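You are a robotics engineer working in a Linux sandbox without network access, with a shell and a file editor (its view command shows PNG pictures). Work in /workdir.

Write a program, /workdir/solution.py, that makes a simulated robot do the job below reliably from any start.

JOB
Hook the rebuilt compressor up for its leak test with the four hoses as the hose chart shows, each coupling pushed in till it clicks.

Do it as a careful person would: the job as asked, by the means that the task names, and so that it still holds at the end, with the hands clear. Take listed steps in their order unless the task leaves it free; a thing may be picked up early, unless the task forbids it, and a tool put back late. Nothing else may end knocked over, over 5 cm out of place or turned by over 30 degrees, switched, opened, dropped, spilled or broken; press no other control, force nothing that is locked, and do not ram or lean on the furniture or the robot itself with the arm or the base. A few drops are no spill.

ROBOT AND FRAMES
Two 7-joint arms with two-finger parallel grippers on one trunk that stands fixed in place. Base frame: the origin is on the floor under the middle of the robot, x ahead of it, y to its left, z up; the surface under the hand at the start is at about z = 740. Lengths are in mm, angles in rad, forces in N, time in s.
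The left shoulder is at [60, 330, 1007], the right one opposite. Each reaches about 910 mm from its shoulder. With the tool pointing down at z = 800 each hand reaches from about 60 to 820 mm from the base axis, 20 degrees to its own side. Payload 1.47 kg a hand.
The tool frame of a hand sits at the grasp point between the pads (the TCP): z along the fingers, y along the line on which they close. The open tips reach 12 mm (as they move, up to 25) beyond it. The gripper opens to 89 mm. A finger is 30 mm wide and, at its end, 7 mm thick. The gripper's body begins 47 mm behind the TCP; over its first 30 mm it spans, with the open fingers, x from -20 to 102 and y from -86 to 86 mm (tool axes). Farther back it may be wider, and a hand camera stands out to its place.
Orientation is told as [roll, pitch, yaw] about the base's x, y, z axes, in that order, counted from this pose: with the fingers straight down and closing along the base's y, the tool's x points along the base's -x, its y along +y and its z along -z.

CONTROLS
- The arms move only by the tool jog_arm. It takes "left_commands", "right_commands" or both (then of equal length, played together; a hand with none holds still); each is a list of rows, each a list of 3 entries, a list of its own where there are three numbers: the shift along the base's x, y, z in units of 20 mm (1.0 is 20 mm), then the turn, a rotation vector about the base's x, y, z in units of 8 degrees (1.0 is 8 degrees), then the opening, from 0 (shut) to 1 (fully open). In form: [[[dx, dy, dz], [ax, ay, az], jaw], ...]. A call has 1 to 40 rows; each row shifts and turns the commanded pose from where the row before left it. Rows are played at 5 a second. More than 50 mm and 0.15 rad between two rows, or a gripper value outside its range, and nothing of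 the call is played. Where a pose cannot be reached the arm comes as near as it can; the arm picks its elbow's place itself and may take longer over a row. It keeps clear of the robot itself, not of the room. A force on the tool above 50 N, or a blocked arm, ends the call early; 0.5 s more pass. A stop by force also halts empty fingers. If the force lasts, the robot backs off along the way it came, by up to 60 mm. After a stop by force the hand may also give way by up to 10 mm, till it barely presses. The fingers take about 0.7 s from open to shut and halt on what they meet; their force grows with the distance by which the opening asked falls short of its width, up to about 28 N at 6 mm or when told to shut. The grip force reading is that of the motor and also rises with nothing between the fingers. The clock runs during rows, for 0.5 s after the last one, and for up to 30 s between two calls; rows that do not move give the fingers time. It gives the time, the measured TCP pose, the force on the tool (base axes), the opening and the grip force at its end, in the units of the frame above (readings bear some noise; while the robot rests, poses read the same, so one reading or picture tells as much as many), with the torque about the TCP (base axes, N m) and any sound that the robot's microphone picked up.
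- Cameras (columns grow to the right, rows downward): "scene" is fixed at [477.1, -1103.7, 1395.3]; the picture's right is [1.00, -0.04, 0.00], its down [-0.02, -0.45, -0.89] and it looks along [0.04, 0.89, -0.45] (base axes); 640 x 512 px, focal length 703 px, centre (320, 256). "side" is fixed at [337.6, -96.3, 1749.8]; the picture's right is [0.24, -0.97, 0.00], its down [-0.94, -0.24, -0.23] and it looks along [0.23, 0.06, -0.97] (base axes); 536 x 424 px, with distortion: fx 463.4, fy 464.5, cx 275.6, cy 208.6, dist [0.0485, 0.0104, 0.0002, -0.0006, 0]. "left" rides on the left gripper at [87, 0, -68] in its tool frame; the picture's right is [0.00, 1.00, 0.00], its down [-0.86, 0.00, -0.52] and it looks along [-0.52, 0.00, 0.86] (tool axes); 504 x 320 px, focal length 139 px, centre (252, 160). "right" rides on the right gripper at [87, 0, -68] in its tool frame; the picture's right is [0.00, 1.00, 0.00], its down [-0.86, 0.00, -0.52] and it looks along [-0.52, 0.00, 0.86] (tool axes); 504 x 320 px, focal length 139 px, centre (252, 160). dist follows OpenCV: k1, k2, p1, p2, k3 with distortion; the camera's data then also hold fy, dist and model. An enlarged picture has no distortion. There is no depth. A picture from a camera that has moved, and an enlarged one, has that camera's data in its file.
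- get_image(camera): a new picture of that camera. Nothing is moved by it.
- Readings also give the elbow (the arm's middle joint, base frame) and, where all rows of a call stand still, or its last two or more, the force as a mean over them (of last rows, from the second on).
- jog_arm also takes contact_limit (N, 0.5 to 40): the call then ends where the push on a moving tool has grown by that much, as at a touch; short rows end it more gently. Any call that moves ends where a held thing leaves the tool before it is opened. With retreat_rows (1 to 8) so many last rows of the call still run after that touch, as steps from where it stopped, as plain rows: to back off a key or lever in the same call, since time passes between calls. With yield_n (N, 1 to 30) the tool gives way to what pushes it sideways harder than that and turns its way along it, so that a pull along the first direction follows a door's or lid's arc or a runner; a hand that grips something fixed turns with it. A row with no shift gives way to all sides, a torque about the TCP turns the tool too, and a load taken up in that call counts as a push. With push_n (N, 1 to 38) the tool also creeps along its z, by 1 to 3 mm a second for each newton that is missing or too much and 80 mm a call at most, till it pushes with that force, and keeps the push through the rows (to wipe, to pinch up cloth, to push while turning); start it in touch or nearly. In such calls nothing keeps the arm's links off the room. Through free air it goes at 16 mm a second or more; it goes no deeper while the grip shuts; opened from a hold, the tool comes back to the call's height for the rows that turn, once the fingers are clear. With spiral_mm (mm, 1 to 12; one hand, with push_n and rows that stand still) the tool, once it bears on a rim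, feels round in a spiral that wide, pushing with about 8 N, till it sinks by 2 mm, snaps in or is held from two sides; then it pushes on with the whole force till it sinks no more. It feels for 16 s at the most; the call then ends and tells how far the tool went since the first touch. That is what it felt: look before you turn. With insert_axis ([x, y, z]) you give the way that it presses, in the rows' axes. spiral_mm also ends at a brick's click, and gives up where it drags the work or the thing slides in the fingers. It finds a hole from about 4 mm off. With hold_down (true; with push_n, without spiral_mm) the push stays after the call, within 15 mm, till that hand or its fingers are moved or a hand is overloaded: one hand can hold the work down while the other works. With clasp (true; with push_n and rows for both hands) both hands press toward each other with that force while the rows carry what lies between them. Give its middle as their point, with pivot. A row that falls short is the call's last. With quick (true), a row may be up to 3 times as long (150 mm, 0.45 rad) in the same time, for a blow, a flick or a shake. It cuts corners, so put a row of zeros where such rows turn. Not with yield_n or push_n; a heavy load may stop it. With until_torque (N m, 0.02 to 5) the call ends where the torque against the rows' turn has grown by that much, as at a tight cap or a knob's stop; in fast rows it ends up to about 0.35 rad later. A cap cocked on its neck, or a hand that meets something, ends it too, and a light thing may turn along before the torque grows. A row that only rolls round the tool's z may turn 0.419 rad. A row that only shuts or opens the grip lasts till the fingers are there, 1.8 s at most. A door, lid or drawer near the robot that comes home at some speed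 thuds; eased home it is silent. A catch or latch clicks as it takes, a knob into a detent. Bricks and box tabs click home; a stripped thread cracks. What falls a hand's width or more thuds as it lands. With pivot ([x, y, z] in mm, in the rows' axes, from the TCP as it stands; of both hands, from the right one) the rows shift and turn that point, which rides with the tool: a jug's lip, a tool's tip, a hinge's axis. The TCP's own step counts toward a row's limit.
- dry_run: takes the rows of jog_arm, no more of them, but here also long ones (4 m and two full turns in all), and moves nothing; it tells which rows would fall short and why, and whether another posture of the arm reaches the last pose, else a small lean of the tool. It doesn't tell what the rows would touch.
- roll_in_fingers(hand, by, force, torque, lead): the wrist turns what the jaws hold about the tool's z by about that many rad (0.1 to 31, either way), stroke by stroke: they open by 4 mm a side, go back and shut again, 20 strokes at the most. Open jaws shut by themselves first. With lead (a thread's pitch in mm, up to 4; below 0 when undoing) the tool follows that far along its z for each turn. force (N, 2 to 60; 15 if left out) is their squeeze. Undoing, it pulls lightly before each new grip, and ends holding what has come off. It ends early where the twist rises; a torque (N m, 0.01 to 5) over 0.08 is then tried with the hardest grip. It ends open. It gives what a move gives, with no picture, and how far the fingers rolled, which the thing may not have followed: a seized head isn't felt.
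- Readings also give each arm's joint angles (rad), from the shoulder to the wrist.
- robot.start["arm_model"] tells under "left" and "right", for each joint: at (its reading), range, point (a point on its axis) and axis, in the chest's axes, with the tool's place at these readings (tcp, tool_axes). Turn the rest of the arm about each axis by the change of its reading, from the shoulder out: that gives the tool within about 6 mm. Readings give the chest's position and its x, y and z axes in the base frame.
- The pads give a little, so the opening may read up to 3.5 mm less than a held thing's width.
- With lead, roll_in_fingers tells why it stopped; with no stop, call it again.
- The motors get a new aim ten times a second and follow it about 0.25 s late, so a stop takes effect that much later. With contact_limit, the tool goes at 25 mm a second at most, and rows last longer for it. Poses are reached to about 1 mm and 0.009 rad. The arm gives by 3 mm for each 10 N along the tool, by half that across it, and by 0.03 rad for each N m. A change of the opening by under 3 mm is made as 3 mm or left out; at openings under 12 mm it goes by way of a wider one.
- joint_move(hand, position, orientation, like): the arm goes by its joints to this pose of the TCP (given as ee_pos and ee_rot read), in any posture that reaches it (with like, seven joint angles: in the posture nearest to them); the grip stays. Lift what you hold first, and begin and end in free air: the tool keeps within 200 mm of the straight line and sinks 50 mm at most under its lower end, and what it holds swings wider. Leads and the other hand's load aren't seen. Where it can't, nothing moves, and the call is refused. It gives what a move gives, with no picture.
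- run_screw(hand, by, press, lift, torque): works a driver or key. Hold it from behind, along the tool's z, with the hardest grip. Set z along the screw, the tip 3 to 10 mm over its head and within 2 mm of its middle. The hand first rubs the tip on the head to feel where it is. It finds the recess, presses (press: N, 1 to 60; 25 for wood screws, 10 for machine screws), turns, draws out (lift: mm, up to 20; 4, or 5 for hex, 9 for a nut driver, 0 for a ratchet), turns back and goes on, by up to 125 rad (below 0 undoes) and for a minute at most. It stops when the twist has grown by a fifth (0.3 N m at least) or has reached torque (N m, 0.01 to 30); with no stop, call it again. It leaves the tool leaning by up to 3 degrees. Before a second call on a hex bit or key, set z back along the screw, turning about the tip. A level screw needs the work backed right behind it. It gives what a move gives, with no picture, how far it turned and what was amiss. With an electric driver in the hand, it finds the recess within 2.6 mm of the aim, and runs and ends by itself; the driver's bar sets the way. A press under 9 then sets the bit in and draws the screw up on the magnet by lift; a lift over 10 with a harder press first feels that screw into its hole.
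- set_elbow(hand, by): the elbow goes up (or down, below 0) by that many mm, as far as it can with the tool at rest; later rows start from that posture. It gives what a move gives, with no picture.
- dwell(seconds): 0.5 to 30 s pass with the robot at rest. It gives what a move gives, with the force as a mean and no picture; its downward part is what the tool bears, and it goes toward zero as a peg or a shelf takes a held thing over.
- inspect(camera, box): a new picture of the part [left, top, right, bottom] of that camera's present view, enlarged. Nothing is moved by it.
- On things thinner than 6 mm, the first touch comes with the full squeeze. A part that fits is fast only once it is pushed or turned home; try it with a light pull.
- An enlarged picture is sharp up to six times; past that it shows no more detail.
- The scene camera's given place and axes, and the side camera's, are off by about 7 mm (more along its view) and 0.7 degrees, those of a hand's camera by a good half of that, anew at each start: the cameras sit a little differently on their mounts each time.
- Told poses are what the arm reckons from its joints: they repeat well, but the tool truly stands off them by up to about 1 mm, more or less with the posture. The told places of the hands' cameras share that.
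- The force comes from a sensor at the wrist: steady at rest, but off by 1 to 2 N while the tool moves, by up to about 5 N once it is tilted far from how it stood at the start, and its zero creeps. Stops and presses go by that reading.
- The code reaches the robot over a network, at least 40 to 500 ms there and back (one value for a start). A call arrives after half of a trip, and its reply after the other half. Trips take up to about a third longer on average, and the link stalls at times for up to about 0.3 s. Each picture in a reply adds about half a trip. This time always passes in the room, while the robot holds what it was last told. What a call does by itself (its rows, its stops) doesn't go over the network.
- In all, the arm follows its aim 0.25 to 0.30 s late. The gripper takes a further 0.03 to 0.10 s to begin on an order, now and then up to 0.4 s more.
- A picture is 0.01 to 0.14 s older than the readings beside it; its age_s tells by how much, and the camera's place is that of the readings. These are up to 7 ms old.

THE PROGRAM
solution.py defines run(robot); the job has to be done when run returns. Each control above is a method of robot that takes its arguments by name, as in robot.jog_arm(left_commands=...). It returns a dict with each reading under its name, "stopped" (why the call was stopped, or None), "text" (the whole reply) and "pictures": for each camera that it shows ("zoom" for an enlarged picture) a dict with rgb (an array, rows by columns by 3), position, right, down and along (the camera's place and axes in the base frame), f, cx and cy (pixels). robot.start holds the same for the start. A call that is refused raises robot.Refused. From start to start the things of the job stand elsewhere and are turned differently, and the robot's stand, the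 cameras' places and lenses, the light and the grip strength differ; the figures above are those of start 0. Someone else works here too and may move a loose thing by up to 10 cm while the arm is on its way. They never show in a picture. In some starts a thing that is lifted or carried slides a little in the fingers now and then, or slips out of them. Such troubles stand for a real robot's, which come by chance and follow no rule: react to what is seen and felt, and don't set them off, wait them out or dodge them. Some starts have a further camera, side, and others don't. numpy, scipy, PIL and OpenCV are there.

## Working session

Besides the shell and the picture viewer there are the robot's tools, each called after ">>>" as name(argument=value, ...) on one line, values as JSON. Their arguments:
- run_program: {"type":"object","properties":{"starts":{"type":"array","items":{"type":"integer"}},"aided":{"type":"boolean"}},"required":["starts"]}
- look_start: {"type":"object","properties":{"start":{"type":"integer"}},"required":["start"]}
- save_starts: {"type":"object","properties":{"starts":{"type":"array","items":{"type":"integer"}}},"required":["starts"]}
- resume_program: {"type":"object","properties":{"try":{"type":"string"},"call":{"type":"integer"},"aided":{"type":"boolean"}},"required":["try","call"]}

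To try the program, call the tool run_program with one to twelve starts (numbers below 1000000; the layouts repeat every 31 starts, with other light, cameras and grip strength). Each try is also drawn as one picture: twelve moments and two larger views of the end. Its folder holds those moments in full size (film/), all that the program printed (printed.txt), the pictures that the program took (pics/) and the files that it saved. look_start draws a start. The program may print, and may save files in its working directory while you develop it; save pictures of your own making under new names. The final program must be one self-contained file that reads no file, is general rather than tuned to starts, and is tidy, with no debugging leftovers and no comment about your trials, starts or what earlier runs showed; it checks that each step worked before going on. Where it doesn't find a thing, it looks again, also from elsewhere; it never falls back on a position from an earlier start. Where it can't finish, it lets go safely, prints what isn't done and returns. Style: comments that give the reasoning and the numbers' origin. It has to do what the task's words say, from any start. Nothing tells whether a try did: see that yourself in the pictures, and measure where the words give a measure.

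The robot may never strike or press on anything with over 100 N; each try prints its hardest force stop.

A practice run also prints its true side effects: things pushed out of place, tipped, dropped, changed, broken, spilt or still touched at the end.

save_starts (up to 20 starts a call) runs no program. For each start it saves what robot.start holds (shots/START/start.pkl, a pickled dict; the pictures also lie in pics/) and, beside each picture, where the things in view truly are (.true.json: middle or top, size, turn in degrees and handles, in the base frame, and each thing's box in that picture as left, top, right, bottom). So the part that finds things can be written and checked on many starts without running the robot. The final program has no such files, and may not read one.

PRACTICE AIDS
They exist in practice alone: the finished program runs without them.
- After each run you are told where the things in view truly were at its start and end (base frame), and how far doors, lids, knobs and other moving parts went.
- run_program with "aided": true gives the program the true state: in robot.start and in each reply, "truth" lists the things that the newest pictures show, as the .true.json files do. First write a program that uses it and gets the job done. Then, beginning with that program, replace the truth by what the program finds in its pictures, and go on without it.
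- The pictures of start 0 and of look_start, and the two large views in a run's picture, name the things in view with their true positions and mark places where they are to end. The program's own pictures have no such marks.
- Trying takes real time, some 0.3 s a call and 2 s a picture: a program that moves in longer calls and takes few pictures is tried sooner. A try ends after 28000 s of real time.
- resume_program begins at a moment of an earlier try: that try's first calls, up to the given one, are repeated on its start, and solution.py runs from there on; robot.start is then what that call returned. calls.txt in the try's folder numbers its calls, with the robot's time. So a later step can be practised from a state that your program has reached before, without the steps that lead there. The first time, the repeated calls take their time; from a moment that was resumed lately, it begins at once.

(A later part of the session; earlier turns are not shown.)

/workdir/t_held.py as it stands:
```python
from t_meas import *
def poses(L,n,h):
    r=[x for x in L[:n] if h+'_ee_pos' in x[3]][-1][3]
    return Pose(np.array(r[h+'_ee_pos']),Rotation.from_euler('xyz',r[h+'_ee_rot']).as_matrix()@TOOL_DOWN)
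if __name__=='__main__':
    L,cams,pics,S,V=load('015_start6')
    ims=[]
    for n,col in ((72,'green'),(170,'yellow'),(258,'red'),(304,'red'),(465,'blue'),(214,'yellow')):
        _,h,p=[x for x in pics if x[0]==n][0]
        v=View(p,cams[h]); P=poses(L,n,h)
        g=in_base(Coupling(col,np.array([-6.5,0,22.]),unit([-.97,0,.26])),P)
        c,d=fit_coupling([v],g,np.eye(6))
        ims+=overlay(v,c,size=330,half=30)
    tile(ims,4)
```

```bash
cd /workdir && cat src/60_job.py
```

```text
# ---------------------------------------------------------------- the job

SEATED = 12.0          # a body's middle over its socket's mouth, once it has snapped in
MOST_PUSH = 41.0       # push fits take up to 35 N; the robot stops at 50
GIVE = 0.65            # mm that the level hand yields to 1 N from below
EMPTY = 1.5            # shut fingers read less than this; on the thin nipple they read 3 to 4
MOST_STEPS = 24        # eight ends, with room for rakes, slips and things that were moved

# Looks for couplings as (target, camera's offset from it, tool's pitch, zoom),
# from the panel's foot and for the left hand; the right hand mirrors them.
# Looks overlap, so that two of them show each place.
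OVER_BENCH = (((-135, 150, 0), (-150, 0, 340), 33, 2.0), ((-135, 360, 0), (-60, 0, 360), 25, 2.0))
FROM_FRONT = (((-20, 80, 70), (-230, 0, 190), 50, 2.0), ((-20, 260, 90), (-230, 0, 190), 50, 2.0))
FROM_HIGH = (((30, 80, 40), (-110, 0, 440), 28, 2.6), ((30, 260, 40), (-110, 0, 440), 28, 2.6),
             ((-90, 480, 0), (-90, 0, 400), 25, 2.0), ((-250, 200, 0), (-20, 0, 380), 20, 2.0))

Plan = namedtuple("Plan", "cost coupling means socket")     # means: a Grip or a Rake


class Job:
    """What is known of the bench, and the steps that get the hoses plugged in."""

    def __init__(self, robot):
        self.hands = [Hand(robot, "left"), Hand(robot, "right")]
        self.middle = np.array([700.0, 0.0, BENCH])    # the panel's foot; where to look first
        self.sockets, self.chart = {}, {}
        self.plugged = set()
        self.tried = []                                # poses of all grips and rakes so far

    # ------------------------------------------------------------ looking

    def tour(self, stations):
        """Pictures from both hands; stations(side) lists (target, camera's offset, axes, zoom)."""
        views = []
        for hand in self.hands:
            for target, offset, axes, zoom in stations(hand.side):
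                views.append(hand.look_from(camera_at(target + offset, axes), target, zoom))
            hand.move(hand.home)
        return views

    def find_sockets(self):
        """Look at the units from many sides, and from further aside if a socket is missing."""
        def stations(side):
            outer = self.middle + ([0, 270 + aside, 90] if side > 0 else [0, -280 + aside, 150])
            panel = self.middle + [0, 20 + aside, 52]
            return [(outer, [-30, 40 * side, 270], pitched(25), 2.2),
                    (outer, [-170, 0, 230], pitched(45), 2.2),
                    (outer, [-60, -90 * side, 250], pitched(25), 2.2),
                    (panel, [-30, 0, 270], pitched(25), 2.2),
                    (panel, [-60, -60 * side, 250], pitched(10, -70 * side), 2.2),
                    (panel, [-180, 30 * side, 230], pitched(50), 2.2)]

        views = []
        for aside in (0, 90, -90):
            views += self.tour(stations)
            self.sockets = locate_sockets(views, [hand.camera for hand in self.hands])
            print({k: v.round(1).tolist() for k, v in self.sockets.items()})  # dev
            print("mounts", [(h.camera.mount[:3], np.degrees(h.camera.mount[3:])) for h in self.hands])  # dev
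            if len(self.sockets) == len(SOCKETS):
                self.middle = (self.sockets["VAC"] + self.sockets["LOW"]) / 2
                self.middle[2] = np.mean([mouth[2] - SOCKETS[name] for name, mouth in self.sockets.items()])
                return True
        return False

    def find_chart(self):
        """Read the chart, which stands behind the panel; from elsewhere if a dot is hidden."""
        dots = self.middle + [175, 0, 105]
        for offset, hand in itertools.product(([-350, 30, 170], [-300, 110, 250], [-400, -60, 220]), self.hands):
            pose = camera_at(dots + np.multiply(offset, [1, hand.side, 1]), pitched(52))
            self.chart = read_chart(hand.look_from(pose, dots, 2.2), dots)
            hand.move(hand.home)
            print(self.chart)  # dev
            if self.chart:
                return True
        return False

    def survey(self, looks):
        return self.tour(lambda side: [(self.middle + np.multiply(target, [1, side, 1]), offset, pitched(pitch), zoom)
                                       for target, offset, pitch, zoom in looks])

    def is_loose(self, coupling):
        """False for a coupling that has been plugged in, and for brass taken for yellow."""
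        return not any(np.linalg.norm((coupling.centre - mouth)[:2]) < 14
                       and coupling.centre[2] < mouth[2] + 2 * SEATED * (name in self.plugged)
                       for name, mouth in self.sockets.items())

    def check_plugs(self):
        """Strike off any socket in which the chart's colour is not seen to sit."""
        unsure = [(colour, name) for colour, names in self.chart.items() for name in names
                  if name in self.plugged]
        for looks in (FROM_FRONT, FROM_HIGH[:2]):
            if unsure:
                views = self.survey(looks)
                unsure = [(colour, name) for colour, name in unsure
                          if not self.is_seated(views, colour, name)]
        self.plugged -= {name for _, name in unsure}

    def is_seated(self, views, colour, socket):
        guess = Coupling(colour, self.sockets[socket] + SEATED * UP, -UP)
        views = [view for view in views if view.shows(view.project(guess.centre)[0], 25)]
        if not views:
            return False
        coupling, doubts = fit_coupling(views, guess, np.diag([3.0, 3, 0.05, 3, 3, 3]))
        print("seated?", socket, coupling.centre - guess.centre, doubts)  # dev
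        # One that is in the hole but has not snapped stands 5 to 6 mm higher.
        return doubts.min() < MOST_DOUBT and abs(coupling.centre[2] - guess.centre[2]) < 3.5

    # ------------------------------------------------------------ planning

    def obstacles(self, hoses=False):
        """Boxes round the units and the seated couplings, or round the hoses that rise from those."""
        boxes = [(self.sockets[name] - [9, 9, 0], self.sockets[name] + [9, 9, 200 if hoses else 40])
                 for name in self.plugged]
        return boxes if hoses else boxes + [
            (np.append(self.sockets[name][:2] + [x[0], y[0]], 0.0),
             np.append(self.sockets[name][:2] + [x[1], y[1]], self.middle[2] + height))
            for name, x, y, height in UNITS]

    def grips(self, coupling, others, views):
        """(cost, grip) for the ways to take a coupling.

        A plain grip costs about 7.  One that may graze a unit costs some 30
        more, one with a finger over another hose some 100 more.
        """
        bench, hard, soft = self.middle[2], self.obstacles(), self.obstacles(hoses=True)
        down = frame(coupling.axis, -UP)[:, 0]
        for roll, lean, gap in itertools.product(range(-160, 181, 20), (15, 25, 35), (WORKING_GAP, 22.0)):
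            approach = turn(coupling.axis * np.radians(roll)) @ down
            grip, depth = make_grip(coupling, approach, np.radians(lean), gap, bench)
            if depth < -3.0 or lowest_of_wrist(grip.pose) < bench + 5:
                continue
            points = hand_points(grip.pose, gap)
            room = min(clearance(points - back * grip.pose.axes[:, 2], hard) for back in (0, 45))
            if room > -5:          # the boxes are a little larger than what they hold
                yield (3 * np.linalg.norm(turn_between(grip.pose.axes, pitched(90 - lean)))
                       + 0.6 * (lean - 15) + 1.5 * (2 - depth) + 0.3 * (WORKING_GAP - gap)
                       + 10 * ramp(room, 25, 3) + 30 * ramp(room, 3, -5)
                       + 10 * ramp(clearance(points, soft), 5, -5)
                       + 2000 * crowding(grip, coupling, others, views, bench)), grip

    def rakes(self, coupling, views):
        """(cost, rake) for the ways to draw a coupling away from the units, by itself or by its hose."""
        bench, hard = self.middle[2], self.obstacles()
        if clearance(coupling.centre[None], hard) > 90:      # further than the hand is wide
            return
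        level = frame(UP, coupling.axis)[:, 0]
        for way, along, behind, tilt, facing in itertools.product(
                (1, -1), (0, 45, 90, 140, 200), (16, 24, 36), (0, 20, 35), (1, -1)):
            pull = way * np.cross(UP, level)
            spot = coupling.centre - along * coupling.axis
            if pull[0] > 0.3 or not shows_hose(views, coupling.colour,
                                               spot + np.outer(np.arange(6 - behind, 40), pull)):
                continue
            # The fingers slant away from the pull, which keeps the hand off the units.
            axes = frame(-UP - np.tan(np.radians(tilt)) * pull, facing * level)
            tip = spot - behind * pull
            tip[2] = max(bench + 1.5 + FINGER_THICK * np.sin(np.radians(tilt)), spot[2] - 8 - 0.1 * along)
            rake = Rake(Pose(tip - FINGER_TIP * axes[:, 2], axes), 110 * pull)
            points = hand_points(rake.pose, 0.0)
            room = min(clearance(points + by, hard) for by in (0, 40 * UP, rake.pull / 2, rake.pull))
            if room > 2:
                yield 40 + 0.05 * along + 0.3 * (36 - behind) + 0.1 * tilt + 10 * ramp(room, 12, 2), rake

    def repeat_cost(self, pose):
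        """A way that has been tried here has failed, or the coupling would be gone."""
        return sum(15 + 40 * (np.linalg.norm(turn_between(pose.axes, old.axes)) < 0.2)
                   for old in self.tried if np.linalg.norm(pose.position - old.position) < 25)

    def plans(self, views):
        """What could be done next, the cheapest first."""
        free = {colour: [name for name in names if name not in self.plugged]
                for colour, names in self.chart.items()}
        loose = [coupling for colour in COLOURS if free[colour]
                 for coupling in find_couplings(views, colour) if self.is_loose(coupling)]
        print("loose", [(c.colour, c.centre.round().tolist(), c.axis.round(1).tolist()) for c in loose])  # dev
        plans = []
        for colour, names in free.items():
            ends = [coupling for coupling in loose if coupling.colour == colour][:len(names)]
            for coupling in ends:
                # The hose runs off to one side: its left end goes to the left socket.
                left = (coupling.centre[1] > np.mean([end.centre[1] for end in ends])
                        if len(ends) == 2 else coupling.axis[1] > 0)
                socket, cost = names[0 if left else -1], 0.0
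                if len(names) == 2:
                    # Finish a hose before the next.  Begin at its lower socket,
                    # which leaves the free end resting on the bench.
                    cost += 50 + 0.2 * (SOCKETS[socket] - min(SOCKETS[name] for name in names))
                    # A hose that is pulled from under another, or over it, drags it to
                    # the units: so take the topmost first, and those nearest to the units.
                    cost += 30 * sum(lies_under(views, colour, other) for other in COLOURS
                                     if other != colour and len(free[other]) == 2)
                    cost += 0.06 * (self.middle[0] - np.mean([end.centre[0] - 150 * end.axis[0] for end in ends]))
                others = [other for other in loose if other is not coupling]
                for ways in (self.grips(coupling, others, views), self.rakes(coupling, views)):
                    options = [Plan(cost + extra + self.repeat_cost(means.pose), coupling, means, socket)
                               for extra, means in ways]
                    plans += sorted(options, key=lambda plan: plan.cost)[:8]
                    print("  ", colour, socket, round(cost), sorted(round(o.cost) for o in options)[:3])  # dev
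        return sorted(plans, key=lambda plan: plan.cost)

    def over(self, pose):
        """Above the pose and before the hoses' arches, where the hand can move fast."""
        return Pose(np.array([min(pose.position[0], self.middle[0] - 180), pose.position[1], 1050.0]), pose.axes)

    def way_to(self, hand, grip):
        """Down to a view of the coupling from aside, then to one from straight before the fingers."""
        far, sideways = backed_off(grip.pose, 110), 90 * grip.pose.axes[:, 1]

        def merit(by):             # room first; then toward the robot, up and outward
            room = clearance(hand_points(shifted(far, by), grip.gap), self.obstacles())
            return min(room, 15), by @ [-1.0, 0.3 * hand.side, 1.0]

        aside = shifted(far, max((sideways, -sideways), key=merit))
        return self.over(aside), aside, backed_off(grip.pose, 45)

    def way_from(self, grasp, held, socket):
        """Up, then upright before the socket, then over it."""
        mouth = self.sockets[socket]
        return shifted(grasp, 60 * UP), upright(held, mouth + [-90, 0, 55]), hovering(held, mouth)

    def way_of_rake(self, rake):
        above = shifted(rake.pose, 40 * UP)
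        before = shifted(above, rake.pull / 2)
        return self.over(before), before, above, rake.pose, shifted(rake.pose, rake.pull)

    def choose(self, plans):
        """The cheapest plan that a hand can follow all the way, with that hand; the nearer if both can."""
        for plan in plans:
            pose, mouth = plan.means.pose, self.sockets[plan.socket]
            for hand in sorted(self.hands, key=lambda hand: -hand.side * (pose.position[1] + mouth[1])):
                if isinstance(plan.means, Rake):
                    way = self.way_of_rake(plan.means)
                else:
                    held = in_tool(plan.coupling, pose)
                    way = (*self.way_to(hand, plan.means), pose, *self.way_from(pose, held, plan.socket),
                           upright(held, mouth - 25 * UP))
                if hand.reaches(*way):
                    return plan, hand
            print("out of reach", plan.socket, round(plan.cost))  # dev
        return None, None

    # ------------------------------------------------------------ handling

    def rake(self, hand, rake):
        over, before, above, down, _ = self.way_of_rake(rake)
        hand.gap = 0.0
        if hand.move(over) and hand.move(before, above, contact_limit=TOUCH):
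            hand.move(down, pace=5, contact_limit=5)
            print("rake", hand.name, rake, hand.pose.position - down.position)  # dev
            hand.shift(rake.pull + UP, pace=10, contact_limit=10)

    def pick(self, hand, coupling, grip):
        """Look at the coupling from near and take it; returns it in tool axes, or None."""
        over, aside, near = self.way_to(hand, grip)
        hand.gap = grip.gap
        hand.move(over)
        views = [hand.look_from(pose, coupling.centre, 4.0, contact_limit=TOUCH) for pose in (aside, near)]
        seen, doubts = fit_coupling(views, coupling)
        print("pick", hand.name, grip.approach, "%.2f" % grip.lean, grip.gap, seen.centre - coupling.centre, seen.axis, doubts, true_off(seen))  # dev
        if doubts.max() > 1.5 * MOST_DOUBT or np.linalg.norm(seen.centre - coupling.centre) > 10:
            return None            # it has been moved since the survey, or is hidden
        grip, depth = make_grip(seen, grip.approach, grip.lean, grip.gap, self.middle[2])
        hand.move(backed_off(grip.pose, 25), grip.pose, pace=5, contact_limit=10)
        # Fingers that stay 4 mm short of the axis would squeeze the body out.
        if np.linalg.norm(hand.pose.position - grip.pose.position) < 4 + max(depth, 0):
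            hand.set_gap(0.0)
        print("width", hand.width, hand.force, hand.pose.position - grip.pose.position, "depth %.1f" % depth)  # dev
        if not hand.holds():
            return None
        held = in_tool(seen, hand.pose)
        # The fingers centre what they hold.
        return held._replace(centre=held.centre * [1, 0, 1], axis=unit(held.axis * [1, 0, 1]))

    def measure(self, hand, held, socket):
        """The coupling in the fingers and the socket's mouth, as one picture shows them.

        What the arm's and the camera's places are off by cancels between the two.
        """
        mouth = self.sockets[socket]
        for _ in range(3):
            hand.settle()
            view = hand.look(in_base(held, hand.pose).centre, 4.0)
            held, before = fit_held(view, held, hand.pose), held
            holes = [view.at_height(pixel, mouth[2]) for pixel, _ in find_holes(view)]
            hole = min(holes, key=lambda hole: np.linalg.norm(hole - mouth), default=mouth)
            print("held", before.centre, "%.2f" % lean_of(before), "seen", held.centre, "%.2f" % lean_of(held), "hole", hole - mouth, true_held(hand, held))  # dev
            if abs(lean_of(held) - lean_of(before)) < 0.08:
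                break
            # The hose has tipped it, and may tip it further as it is stood up again.
            hand.move(hovering(held, mouth), pace=8, contact_limit=TOUCH)
        return held, hole if np.linalg.norm(hole - mouth) < 4 else mouth

    def push(self, hand, held, mouth):
        """Push the coupling down in short steps, and ease off again.

        Returns whether it snapped, and its height over the mouth when it first bore on something.
        """
        hand.settle()
        zero, load = hand.force, np.zeros(3)
        height = bearing = np.inf
        snapped = astray = False
        trace = []  # dev
        while not (snapped or astray or hand.stopped or load[2] > MOST_PUSH):
            # Going with the side force keeps the nipple from binding.
            hand.play([hand.row(0.05 * load * [1, 1, 0] - UP)] * 3)
            load, height = hand.force - zero, in_base(held, hand.pose).centre[2] - mouth[2]
            if load[2] > 2.5 and np.isinf(bearing):
                bearing = height
            snapped = "snap" in hand.text
            # By 13 N a nipple in the hole has sunk past the seal, to 15 to 19 mm; on the rim it has not.
            astray = height < 5 or load[2] > 13 and bearing - height < 2 and not 13 < height < 20
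            trace.append("%.1f/%.0f" % (height, load[2]))  # dev
        print("push", " ".join(trace), load, snapped, hand.joints, hand.elbow)  # dev
        # Stop short of a pull: 5 N may be enough to draw the coupling out again.
        for _ in range(4):
            if load[2] > 5:
                hand.play([hand.row((0.15 * load * [1, 1, 0] + 0.85 * GIVE * (load[2] - 2) * UP) / 5)] * 5)
                load = hand.force - zero
        print("eased", in_base(held, hand.pose).centre - mouth, load)  # dev
        return snapped, bearing

    def insert(self, hand, held, socket):
        """Push a coupling that hovers over its socket home; True if it snapped."""
        if lowest_of_wrist(upright(held, self.sockets[socket] - SEATED * UP)) < self.middle[2] + 30:
            hand.swing_wrist_aside()
        # The hole takes a nipple that is up to 2 mm off, so aims 2.5 mm apart leave no gap.
        for x, y in ((0, 0), (0, 0), (2.5, 0), (-2.5, 0), (0, 2.5), (0, -2.5)):
            if not hand.holds():
                break
            held, mouth = self.measure(hand, held, socket)
            hand.move(upright(held, mouth + [x, y, 3.5]), pace=8, contact_limit=TOUCH)
            snapped, bearing = self.push(hand, held, mouth)
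            if snapped:
                return True
            # The touch on the rim tells what the picture cannot: the distance from the camera.
            if abs(bearing - NIPPLE[1]) < 6:
                ray = held.centre - CAMERA_PLACE
                held = held._replace(centre=held.centre + ray * (NIPPLE[1] - bearing) / (hand.pose.axes[2] @ ray))
            hand.move(shifted(hand.pose, 20 * UP), hovering(held, mouth), pace=8)
        return False

    def plug(self, hand, held, socket):
        """Carry the coupling to its socket and push it home; True if it snapped.

        One that will not go in, or has slid off its body, is put back where it was taken.
        """
        grasp = hand.pose
        lifted, before, hover = self.way_from(grasp, held, socket)
        if hand.move(lifted, before, hover, pace=20, contact_limit=TOUCH):
            if self.insert(hand, held, socket):
                return True
            hand.move(before, pace=20, contact_limit=TOUCH)
        if hand.width > EMPTY:
            hand.move(lifted, shifted(grasp, 3 * UP), pace=20, contact_limit=10)
        return False

    def leave(self, hand):
        """Let go and go home: back along the fingers, then up before the hoses' arches."""
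        if hand.gap == 0 and hand.width > EMPTY:
            hand.set_gap(32.0)
        start = hand.pose
        for distance in (110, 190, 270):       # a hose that lies over the hand slips off further back
            back = backed_off(start, distance)
            hand.move(back, self.over(back), pace=20, contact_limit=TOUCH)
            if not hand.stopped:
                break
        hand.gap = WORKING_GAP
        if hand.move(hand.home) or not hand.stopped:
            hand.unwind()

    def step(self):
        """Look, and plug one end in or rake one clear; False if nothing can be done."""
        views = []
        for looks in (OVER_BENCH, FROM_FRONT, FROM_HIGH):
            views += self.survey(looks)
            plan, hand = self.choose(self.plans(views))
            if plan:
                break
        else:
            return False
        print("PLAN", hand.name, plan.coupling.colour, plan.socket, type(plan.means).__name__, round(plan.cost))  # dev
        self.tried.append(plan.means.pose)
        if isinstance(plan.means, Rake):
            self.rake(hand, plan.means)
        else:
            held = self.pick(hand, plan.coupling, plan.means)
            if held and self.plug(hand, held, plan.socket):
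                self.plugged.add(plan.socket)
        self.leave(hand)
        return True

    def plug_all(self):
        for _ in range(MOST_STEPS):
            print("=====")  # dev
            if not self.step():
                break
            if len(self.plugged) == len(SOCKETS):
                self.check_plugs()
                if len(self.plugged) == len(SOCKETS):
                    break


def run(robot):
    job = Job(robot)
    for hand in job.hands:
        hand.unwind()
        hand.sight_fingertips()
    if not job.find_sockets():
        print("Nothing done: sockets not found:", ", ".join(name for name in SOCKETS if name not in job.sockets))
    elif not job.find_chart():
        print("Nothing done: the hose chart could not be read.")
    else:
        job.plug_all()
        missing = [f"{colour} hose at {name}" for colour, names in job.chart.items()
                   for name in names if name not in job.plugged]
        print("Not done: " + ", ".join(missing) if missing else "All eight couplings have clicked in.")
```

```bash
cd /workdir && cat src/30_sockets.py src/35_chart.py src/40_couplings.py devtail.py build.sh
```

```text
# ---------------------------------------------------------------- sockets

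def find_holes(view):
    """Round colourless spots that brass encloses, as (pixel, long radius)."""
    brass = view.mask("brass")
    solid = brass > 0.5
    spots, _ = ndimage.label(ndimage.binary_fill_holes(solid) & ~solid)
    holes = []
    for label, box in enumerate(ndimage.find_objects(spots), 1):
        box = tuple(slice(max(s.start - 3, 0), s.stop + 3) for s in box)
        spot = spots[box] == label
        if spot.sum() < 12:
            continue
        weight = ndimage.binary_dilation(spot) * (1 - brass[box])
        rows, columns = np.mgrid[:spot.shape[0], :spot.shape[1]]
        places = np.stack([columns.ravel() + box[1].start, rows.ravel() + box[0].start])
        radii = 2 * np.sqrt(np.linalg.eigvalsh(np.cov(places[:, spot.ravel()], bias=True)))
        # An ellipse fills its own second moments; glints and gaps do not.
        if spot.sum() > 0.92 * np.pi * radii.prod() and radii[0] > 0.45 * radii[1]:
            holes.append((np.average(places, axis=1, weights=weight.ravel()), radii[1]))
    return holes


def meeting_point(sightings):
    """The point nearest to the rays of these (view, pixel) pairs."""
    lhs, rhs = np.zeros((3, 3)), np.zeros(3)
    for view, pixel in sightings:
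        origin = view.pose()[0]
        ray = unit(view.at_height(pixel, BENCH) - origin)
        square = np.eye(3) - np.outer(ray, ray)
        lhs += square
        rhs += square @ origin
    return np.linalg.lstsq(lhs, rhs, rcond=None)[0]


def group_holes(views, tolerance):
    """Sort the holes of several views into sockets: [(point, sightings)]."""
    holes = [(view, pixel, radius) for view in views for pixel, radius in find_holes(view)]

    def agrees(hole, point):
        view, pixel, radius = hole
        seen, span = view.project(point)
        return (np.linalg.norm(seen - pixel) * span < tolerance
                and 0.65 < radius * span / HOLE_RADIUS < 1.45)

    guesses = []
    for a, b in itertools.combinations(holes, 2):
        if np.linalg.norm(a[0].told_position - b[0].told_position) < 60:
            continue               # too short a base line for a depth
        point = meeting_point([a[:2], b[:2]])
        off = min(abs(point[2] - BENCH - height) for height in SOCKETS.values())
        if off < 2 * tolerance and agrees(a, point) and agrees(b, point):
            guesses.append((off, {i for i, hole in enumerate(holes) if agrees(hole, point)}))
    groups = []
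    while guesses:
        _, members = max(guesses, key=lambda guess: (len(guess[1]), -guess[0]))
        sightings = [holes[i][:2] for i in sorted(members)]
        groups.append((meeting_point(sightings), sightings))
        guesses = [guess for guess in guesses if not guess[1] & members]
    return groups


def adjust(groups, cameras):
    """Fit the sockets' places and the cameras' mounts to all sightings at once."""
    spread = np.array([4.0] * 3 + [0.007] * 3)   # mount errors that the task gives
    count = 3 * len(groups)

    def misfit(x):
        mounts = dict(zip(cameras, x[count:].reshape(-1, 6) * spread))
        errors = [0.4 * x[count:]]               # weighs them against 0.4 px of noise
        for point, (_, sightings) in zip(x[:count].reshape(-1, 3), groups):
            errors += [view.project(point, mounts[view.camera])[0] - pixel
                       for view, pixel in sightings]
        errors += [0.4 * (view.project(place, mounts[camera])[0] - pixel)      # good to 1 px
                   for camera in cameras for view, place, pixel in camera.fingertips]
        return np.concatenate(errors)

    start = np.concatenate([point for point, _ in groups] + [c.mount / spread for c in cameras])
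    x = least_squares(misfit, start, loss="soft_l1").x
    for camera, mount in zip(cameras, x[count:].reshape(-1, 6)):
        camera.mount = mount * spread
    return x[:count].reshape(-1, 3)


def locate_sockets(views, cameras):
    """The sockets' mouths by name; a unit counts only with all its sockets seen."""
    points = []
    for tolerance in (9.0, 4.0, 2.0):            # shrinks as the mounts get known
        groups = group_holes(views, tolerance)
        if not groups:
            return {}
        points = adjust(groups, cameras)
    found = {}
    for height in set(SOCKETS.values()):
        names = [name for name in SOCKETS if SOCKETS[name] == height]
        level = sorted((p for p in points if abs(p[2] - BENCH - height) < 6), key=lambda p: -p[1])
        if len(level) == len(names):
            found.update(zip(names, level))
    return found


# ---------------------------------------------------------------- the chart

def read_chart(view, place):
    """The two sockets that each colour joins, or {} if the picture does not tell.

    The chart, at about this place, draws a hose as an arch between two dots.
    The eight dots stand in a level row, in the order of the sockets.
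    """
    span = view.project(place)[1]
    dots = []
    for colour in COLOURS:
        # Pixels lie up to 6 mm deep in a dot, and 3 mm in an arch.
        cores, count = ndimage.label(ndimage.binary_dilation(view.depth_in(colour) * span > 4, iterations=3))
        dots += [(column, row, colour)
                 for row, column in ndimage.center_of_mass(cores > 0, cores, range(1, count + 1))]
    for _, level, _ in dots:
        colours = [colour for _, row, colour in sorted(dots) if abs(row - level) * span < 20]
        if sorted(colours) == sorted([*COLOURS, *COLOURS]):
            return {colour: [name for name, seen in zip(SOCKETS, colours) if seen == colour]
                    for colour in COLOURS}
    return {}

# ---------------------------------------------------------------- couplings

Coupling = namedtuple("Coupling", "colour centre axis")

MOST_DOUBT = 0.4                   # couplings score under 0.3, look-alikes mostly over 0.5
RING = np.array([[np.cos(t), np.sin(t)] for t in np.arange(16) * np.pi / 8])


def cover(view, pixels, coupling, part, blur):
    """How much of each pixel a part's silhouette covers, with edges so soft (mm)."""
    low, high, radius = part
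    rim = coupling.centre + radius * RING @ across(coupling.axis)
    corners, span = view.project(np.concatenate([rim + low * coupling.axis, rim + high * coupling.axis]))
    edges = ConvexHull(corners).equations
    outside = (pixels @ edges[:, :2].T + edges[:, 2]).max(axis=1) * span.mean()
    return ramp(outside, blur, -blur)


def draw(view, pixels, coupling, blur):
    """What shows of the body, the ferrule and the hose, painted from far to near."""
    parts = [NIPPLE, BODY, FERRULE, HOSE_STUB]
    if np.dot(coupling.axis, coupling.centre - view.pose()[0]) > 0:
        parts.reverse()
    shown, free = {}, 1.0
    for part in parts:
        covered = cover(view, pixels, coupling, part, blur)
        shown[part], free = covered * free, free * (1 - covered)
    return shown[BODY], shown[FERRULE], shown[HOSE_STUB]


class Patch:
    """The pixels of one view that tell about a coupling, and their colours."""

    def __init__(self, view, coupling):
        self.view = view
        middle, self.span = view.project(coupling.centre - 8 * coupling.axis)
        step = max(1.0, 0.6 / self.span)
        offsets = np.arange(-32, 32, step * self.span) / self.span
        pixels = middle + np.stack(np.meshgrid(offsets, offsets), -1).reshape(-1, 2)
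        pixels = pixels[view.shows(pixels)]
        pixels = pixels[cover(view, pixels, coupling, (-33.0, 18.0, 13.0), 0.1) > 0]
        self.pixels = pixels
        self.colour = sample(view.mask(coupling.colour), pixels)
        self.brass = sample(view.mask("brass"), pixels)
        self.weight = ((1 - sample(view.hoses(but=coupling.colour), pixels))
                       * (1 - cover(view, pixels, coupling, HOSE_BEYOND, 1.0)))

    def misfit(self, coupling, blur):
        body, _, hose = draw(self.view, self.pixels, coupling, max(blur, self.span))
        return (body + hose - self.colour) * self.weight

    def doubt(self, coupling):
        """The share of the coupling's area that the picture contradicts."""
        body, ferrule, _ = draw(self.view, self.pixels, coupling, self.span)
        wrong = np.sum(self.misfit(coupling, 0.0) ** 2)
        # The ferrule glints, so to be half brass is all that is asked of it.
        wrong += 2 * max(0.0, np.sum(ferrule * self.weight * (0.5 - self.brass)))
        return wrong / max(np.sum(body * self.weight), 1.0)


def moved(coupling, change):
    """The coupling shifted by change[:3] and its axis bent by change[3:] / 25 mm."""
    return coupling._replace(centre=coupling.centre + change[:3],
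                             axis=unit(coupling.axis + change[3:] / 25))


def fit_coupling(views, guess, stiffness=0.05 * np.eye(6)):
    """Move the model till its silhouettes lie on those in the views (Gauss-Newton).

    The stiffness holds it to the guess.  Returns it, with the doubt in each view.
    """
    change = np.zeros(6)
    for blur in (2.5, 0.6):
        patches = [Patch(view, moved(guess, change)) for view in views]

        def misfit(trial):
            return np.concatenate([patch.misfit(moved(guess, trial), blur) for patch in patches]
                                  + [stiffness @ trial])

        for _ in range(5):
            now = misfit(change)
            slopes = np.column_stack([(misfit(change + 0.2 * e) - now) / 0.2 for e in np.eye(6)])
            # The damping keeps a step from running off where the views tell little.
            step = -np.linalg.solve(slopes.T @ slopes + 0.5 * np.eye(6), slopes.T @ now)
            change += step
            if np.abs(step).max() < 0.15:
                break
    coupling = moved(guess, change)
    return coupling, np.array([Patch(view, coupling).doubt(coupling) for view in views])


def directions(count):
    """Unit vectors spread evenly over the sphere (a Fibonacci spiral)."""
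    z = np.linspace(-1, 1, count)
    angle = np.arange(count) * np.pi * (3 - np.sqrt(5))
    return np.column_stack([np.sqrt(1 - z * z) * np.cos(angle), np.sqrt(1 - z * z) * np.sin(angle), z])


def guess_coupling(views, colour, ray):
    """The likeliest coupling on a line of points, and the views that show it."""
    likeness = []
    for view in views:
        pixels, span = view.project(ray)
        radius = sample(view.depth_in(colour), pixels) * span
        likeness.append(ramp(radius, 3.5, 7.0) * ramp(radius, 13.0, 10.0) * view.shows(pixels, 8 / span))
    best = np.argmax(ndimage.gaussian_filter1d(np.sum(likeness, axis=0), 1.5))
    views = [view for view, like in zip(views, likeness) if like[best] > 0.3]
    if len(views) < 2:
        return None, []
    axes = directions(500)

    def seen(name, along):
        return sum(sample(view.mask(name), view.project(ray[best] + along * axes)[0]) for view in views)

    score = (seen(colour, -29) + seen(colour, -35) + seen("brass", -18) - 0.5 * seen(colour, -18)
             + 0.5 * (seen(colour, 7) + seen(colour, -7)) - seen(colour, 20))
    if score.max() < 1.8 * len(views):
        return None, []
    return Coupling(colour, ray[best], axes[np.argmax(score)]), views


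def has_hose(view, coupling):
    """False if no hose is where the coupling's must be, which rules out caps and knobs."""
    ring = coupling.centre - 48 * coupling.axis + 6 * RING @ across(coupling.axis)
    pixels = view.project(ring)[0]
    return not view.shows(pixels).all() or sample(view.hoses(), pixels).max() > 0.5


def find_couplings(views, colour):
    """The couplings of this colour that at least two views show, the surest first."""
    found, tried = [], []
    for view in views:
        depth = view.depth_in(colour)
        peaks = np.argwhere((depth == ndimage.maximum_filter(depth, 9)) & (depth > 2))[:, ::-1]
        for pixel in peaks:
            ray = view.at_height(pixel, BENCH + np.arange(2.0, 260.0, 3.0))
            # Even at its farthest, on the bench, a body is thicker than a hose.
            if depth[pixel[1], pixel[0]] * view.project(ray[0])[1] < 5.8:
                continue
            guess, showing = guess_coupling(views, colour, ray)
            if guess is None or any(np.linalg.norm(guess.centre - old) < 10 for old in tried):
                continue
            tried.append(guess.centre)
            coupling, doubts = fit_coupling(showing, guess)
            doubt = np.sort(doubts)[1]
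            if doubt < MOST_DOUBT and all(has_hose(view, coupling) for view in showing):
                found.append((doubt, coupling))
    couplings = []
    for _, coupling in sorted(found, key=lambda pair: pair[0]):
        if all(np.linalg.norm(coupling.centre - other.centre) > 14 for other in couplings):
            couplings.append(coupling)
    return couplings


def fit_held(view, held, pose):
    """A held coupling (in tool axes) as it has slid and tipped between the flat pads.

    Down its front, the colour falls where the hose meets the ferrule, comes back
    on the body's shoulder, and falls again at the body's flank and at its end.
    Nothing tells the distance from the camera, so that is kept as it was.
    """
    along, out, sign = np.array([(FERRULE[0], HOSE_STUB[2], 1), (BODY[0], FERRULE[2], -1),
                                 (BODY[0], BODY[2], 1), (BODY[1], BODY[2], 1)]).T
    blur = np.array([0.5, 1.2]) / view.project(pose.position)[1]
    # Scaled so that a fall from the full colour to grey reads 1.
    fall = -2.5 * blur[0] * ndimage.gaussian_filter(view.strength(held.colour), blur, order=(1, 0))
    slide, lean = (grid.ravel() for grid in np.meshgrid(np.arange(-9, 9, 0.2), np.arange(-0.2, 0.72, 0.01)))
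    centres = held.centre + np.outer(slide, np.cross([0, 1, 0], unit(held.centre - CAMERA_PLACE)))
    axes = np.column_stack([-np.cos(lean), 0 * lean, np.sin(lean)])
    edges = (centres[:, None] + along[:, None] * axes[:, None]
             + out[:, None] * np.cross(axes, [0, 1, 0])[:, None])
    score = (sample(fall, view.project(pose.position + edges @ pose.axes.T)[0]) @ sign
             - (slide / 12) ** 2 - ((lean - lean_of(held)) / 0.6) ** 2)
    best = np.argmax(score)
    print("score %.2f slide %.1f tip %.2f" % (score[best], slide[best], lean[best] - lean_of(held)))  # dev
    # All four edges sum to about 2; far less means that a hose hides them.
    return held._replace(centre=centres[best], axis=axes[best]) if score[best] > 0.7 else held


def lean_of(held):
    """How far the tool leans from square to a held coupling, toward its hose."""
    return np.arctan2(held.axis[2], -held.axis[0])


# ======== development only ========
import pickle, traceback, time
np.set_printoptions(suppress=True, precision=2, linewidth=200)
LOG = []
CAP = 2300
class Spy:
    def __init__(s, r): s._r = r; s.start = r.start; s.Refused = r.Refused; s.n = 0
    def __getattr__(s, name):
        def call(**k):
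            t0 = time.time()
            try: r = getattr(s._r, name)(**k)
            except s.Refused as e:
                print('   REFUSED', name, e); raise
            s.n += 1
            keep = {a: b for a, b in r.items() if a != 'truth'}
            if r.get('truth'): keep['truth'] = [x for x in r['truth'] if 'coupling' in x['name']]
            if r.get('clock', 0) > CAP: raise RuntimeError('dev clock cap')
            keep['real'] = time.time() - t0
            LOG.append((s.n, name, k, keep))
            t = r.get('text', '')
            odd = [l[:110] for l in t.split('\n') if any(w in l for w in ('leant', 'heard', 'stopped in', 'fell short', 'falls short', 'left the', 'slid'))]
            if odd and name != 'dry_run' and odd != ['heard: snap']: print('   !!', name, odd)
            return r
        return call
_run = run
_print = print
SPY = None
TRACE = []
def print(*a, **k):
    line = ' '.join(['[%d]' % (SPY.n if SPY else 0)] + [str(x) for x in a])
    TRACE.append(line)
    if any(w in line for w in ('Not done', 'Nothing done', 'All eight')): _print(line, 'steps', sum('PLAN' in l for l in TRACE), 'odd', sum('!!' in l for l in TRACE))
def run(robot):
    global SPY
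    SPY = Spy(robot)
    try: _run(SPY)
    except Exception: traceback.print_exc()
    finally:
        pickle.dump(LOG, open('log.pkl', 'wb')); open('trace.txt', 'w').write('\n'.join(TRACE) + '\n')

def true_near(c):
    T = [x for x in LOG[-1][3].get('truth', []) if x['name'].startswith(c.colour)]
    return min(T, key=lambda x: np.linalg.norm(x['centre'] - c.centre), default=None)
def true_off(c):
    t = true_near(c)
    return '' if t is None else 'ERR %s tilt %d/%d' % (c.centre - 0.75 * c.axis - t['centre'], np.degrees(np.arccos(-c.axis[2])), t['tilt'])
def true_held(hand, held):
    return true_off(in_base(held, hand.pose))
#!/bin/bash
# build.sh [dev [extra.py]]  -> solution.py
cd /workdir
if [ "$1" = dev ]; then cat src/[0-9]*.py devtail.py $2 > solution.py; else cat src/[0-9]*.py | grep -v '  # dev$' > solution.py; fi
python3 -m py_compile solution.py && wc -l solution.py
```

```bash
cd /workdir && cp -r src src_v3; ls; cat odd.py; cat t_wrist.py; cat kin.py; cat t_cal.py | head -60
```

```text
__pycache__
base.py
build.sh
cal011.pkl
calls.py
col0.py
dbg.py
devtail.py
joints.py
kin.py
lib.py
mont.py
obs0.pkl
odd.py
pics
pics.py
post.py
runs
shots
show.sh
sock0.py
sock1.py
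solution.py
src
src_v1
src_v2
src_v3
start0
t_box.py
t_cal.py
t_chart.py
t_chart2.py
t_col.py
t_coup.py
t_dbg.py
t_grip.py
t_held.py
t_held2.py
t_held3.py
t_held4.py
t_hole.py
t_home.py
t_home2.py
t_home3.py
t_home4.py
t_ik.py
t_meas.py
t_plan.py
t_room.py
t_self.py
t_show.py
t_sock.py
t_tip.py
t_wrist.py
t_zoom.py
tile.py
tr.py
view
wrist.pkl
import sys,re
for run in sys.argv[1:]:
    T=open(f'runs/{run}/trace.txt').read().split('\n')
    steps=[]
    for l in T:
        if 'PLAN' in l: steps.append([])
        if steps and re.search(r'PLAN| pick | width |!!| push | rake ',l): steps[-1].append(l)
    for st in steps:
        ok=sum(' push ' in l for l in st)==1 and any('True' in l for l in st) and not any('!!' in l for l in st)
        if ok: continue
        print(run[4:],end=' ')
        for l in st:
            l=re.sub(r' +',' ',l).replace('jog_arm ','').replace('the commanded pose is now the measured one','').replace('the force on the tool ','')
            if ' push ' in l: l=re.sub(r'(True|False).*',r'\1',l)
            if ' rake ' in l: l=l[:60]
            l=re.sub(r' \((left|right) hand\)','',l)
            print('   '+l[:170])
import sys,pickle,numpy as np,re
from kin import Arm
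np.set_printoptions(suppress=True,precision=2,linewidth=200)
rows=[]
for run in sys.argv[1:]:
    L=pickle.load(open('runs/%s/log.pkl'%run,'rb'))
    st=pickle.load(open('shots/%d/start.pkl'%(int(run.split('start')[1])%31),'rb'))
    A={h:Arm(st,h) for h in('left','right')}
    for l in open('runs/%s/trace.txt'%run):
        if 'PLAN' in l: w=l.split(); h,sock=w[2],w[4]; n0=int(w[0][1:-1])
        if ' push ' in l and 'True' in l:
            n=int(l[1:l.index(']')]); r=L[n-1][3]; q=np.array(r[h+'_joint angles']); x,R,P,_=A[h].fk(q)
            se=[(k['by'],) for _,name,k,_ in L[n0:n] if name=='set_elbow']
            loc=(P[5]-x)@R
            rows.append((P[5][2],run[4:],h[0],sock,q,np.round(r[h+'_elbow']),loc.round(),round(np.arctan2(loc[1],loc[0]),2),np.round(se).ravel()))
rows.sort(key=lambda r:r[0])
for r in rows[:int(len(rows)*0.42)]: print('%.0f'%r[0],*r[1:])
pickle.dump(rows,open('wrist.pkl','wb'))
from base import *
class Arm:
    def __init__(s,start,h):
        m=start['arm_model'][h]; C=np.array(start['chest axes']).T; o=np.array(start['chest position'])
        s.q0=np.array(m['at']); s.lim=np.array(m['range'])
        s.pts=np.array(m['point'])@C.T+o; s.ax=np.array(m['axis'])@C.T; s.ax/=np.linalg.norm(s.ax,axis=1)[:,None]
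        s.tcp=C@m['tcp']+o; s.R=C@np.array(m['tool_axes']).T
    def fk(s,q):
        R=np.eye(3); t=np.zeros(3); P=[];A=[]
        for p,a,d in zip(s.pts,s.ax,q-s.q0):
            P.append(R@p+t); A.append(R@a)
            K=np.array([[0,-a[2],a[1]],[a[2],0,-a[0]],[-a[1],a[0],0]]); Q=np.eye(3)+np.sin(d)*K+(1-np.cos(d))*K@K
            t=t+R@(p-Q@p); R=R@Q
        return R@s.tcp+t,R@s.R,np.array(P),np.array(A)
    def ik(s,p,R,q,n=60):
        q=np.array(q,float)
        for i in range(n):
            x,Q,P,A=s.fk(q); e=np.r_[(p-x)/300,logm(R@Q.T)]
            if np.abs(e).max()<1e-4: return q
            J=np.vstack([np.cross(A,x-P).T/300,A.T])
            dq=J.T@np.linalg.solve(J@J.T+1e-3*np.eye(6),e); dq*=min(1,0.4/np.abs(dq).max())
            q=np.clip(q+dq,s.lim[:,0],s.lim[:,1])
        return None
if __name__=='__main__':
    np.set_printoptions(suppress=True,precision=2,linewidth=170)
    st=pickle.load(open('shots/0/start.pkl','rb'))
    A=Arm(st,'left')
    x,R,P,_=A.fk(np.array([2.51,-1.004,-2.241,2.323,0.148,-1.311,-0.752])); print(x,'\n',R,'\n',P)
    rng=np.random.default_rng(0)
    for S,yaw,th in (([675,-25,792],0,20),([675,-25,792],-25,20),([675,170,811],0,20),([675,170,811],-20,20)):
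        t=np.radians(th); R=rv([0,0,np.radians(yaw)])@frame([np.cos(t),0,-np.sin(t)],UP); p=np.array(S)+[0,0,14]-R@[0,0,21]
        sols=[A.ik(p,R,rng.uniform(A.lim[:,0],A.lim[:,1])) for i in range(150)]
        sols=[q for q in sols if q is not None]
        out=[]
        for q in sols:
            P=A.fk(q)[2]
            if P[3,2]>950: out.append(np.r_[q,P[3],P[4]])
        out=np.array(out); out=out[np.lexsort((out[:,8],out[:,5]>0))]
        print(S,yaw,th,len(sols)); print(out[::max(1,len(out)//9)])
from t_held import *
S0={'INLET':(675,285,844),'N2':(675,170,811),'GAS':(675,75,792),'VAC':(675,25,792),'LOW':(675,-25,792),'HIGH':(675,-75,792),'S':(675,-275.6,890),'D':(675,-323.7,890)}
def tipfit(view,pose,width):
    places = pose.position + np.array([[15.0, side * (width / 2 + 4.1), 23.7] for side in (-1, 1)]) @ pose.axes.T
    expected = view.project(places,np.zeros(6))[0]
    dark = ndimage.binary_opening(view.light < 0.45 * np.median(view.light), iterations=3)
    left = np.arange(view.size[0]) < expected[:, 0].mean()
    pixels = np.array([top_of_largest(dark & half) for half in (left, ~left)])
    return places,pixels,expected
def load3(run):
    L=pickle.load(open('runs/%s/log.pkl'%run,'rb'))
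    cams={'left':Camera(),'right':Camera()}
    pics=[(n,k['camera'],p) for n,name,k,r in L for p in r.get('pictures',{}).values() if name=='inspect']
    k=0; tips={}
    while pics[k][2]['f']>500:
        n,h,p=pics[k]; k+=1; v=View(p,cams[h]); w=[x for x in L[:n] if h+'_ee_pos' in x[3]][-1][3][h+'_grip_width']
        places,pixels,exp=tipfit(v,poses(L,n,h),w); tips[h]=(v,places,pixels,exp,w)
        cams[h].fingertips=[(v,*pair) for pair in zip(places,pixels)]
    V=[View(p,cams[c]) for n,c,p in pics[k:k+12]]
    S=locate_sockets(V,list(cams.values()))
    return L,cams,pics,S,V,tips
if __name__=='__main__':
  ims=[]
  for run in sys.argv[1:]:
    L,cams,pics,S,V,tips=load3(run)
    off=np.round((S['VAC']-S0['VAC'])/50)*50; off[2]=0
    T=[np.array(v)+off for v in S0.values()]
    print(run,'socket err',np.mean([S[k]-S0[k]-off for k in S],0))
    for h in cams:
        obs=[]
        for n,c,p in pics:
            if c!=h: continue
            v=View(p,cams[c])
            for px,r in find_holes(v):
                for t in T:
                    q,span=v.project(t)
                    if np.linalg.norm(q-px)*span<5 and 0.8<r*span/5.8<1.25: obs.append((v,px,t,span*v.f))
        sp=np.array([4.]*3+[.007]*3)
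        f=lambda x:np.concatenate([(v.project(t,x*sp)[0]-px)*d/v.f/0.5 for v,px,t,d in obs]+[x*0.5])
        res=least_squares(f,np.zeros(6),loss='soft_l1'); m=res.x*sp
        v,places,pixels,exp,w=tips[h]
        print('  ',h,len(obs),'own',cams[h].mount[:3],np.degrees(cams[h].mount[3:]),'truth',m[:3],np.degrees(m[3:]),'w',w,'tip res own',(pixels-v.project(places)[0]).ravel().round(),'truth',(pixels-v.project(places,m)[0]).ravel().round())
        im=v.rgb[60:260,112:392,::-1].copy(); [cv2.drawMarker(im,(int(a)-112,int(b)-60),(0,0,255),0,8) for a,b in pixels]; ims.append(im)
  tile(ims,6)
```

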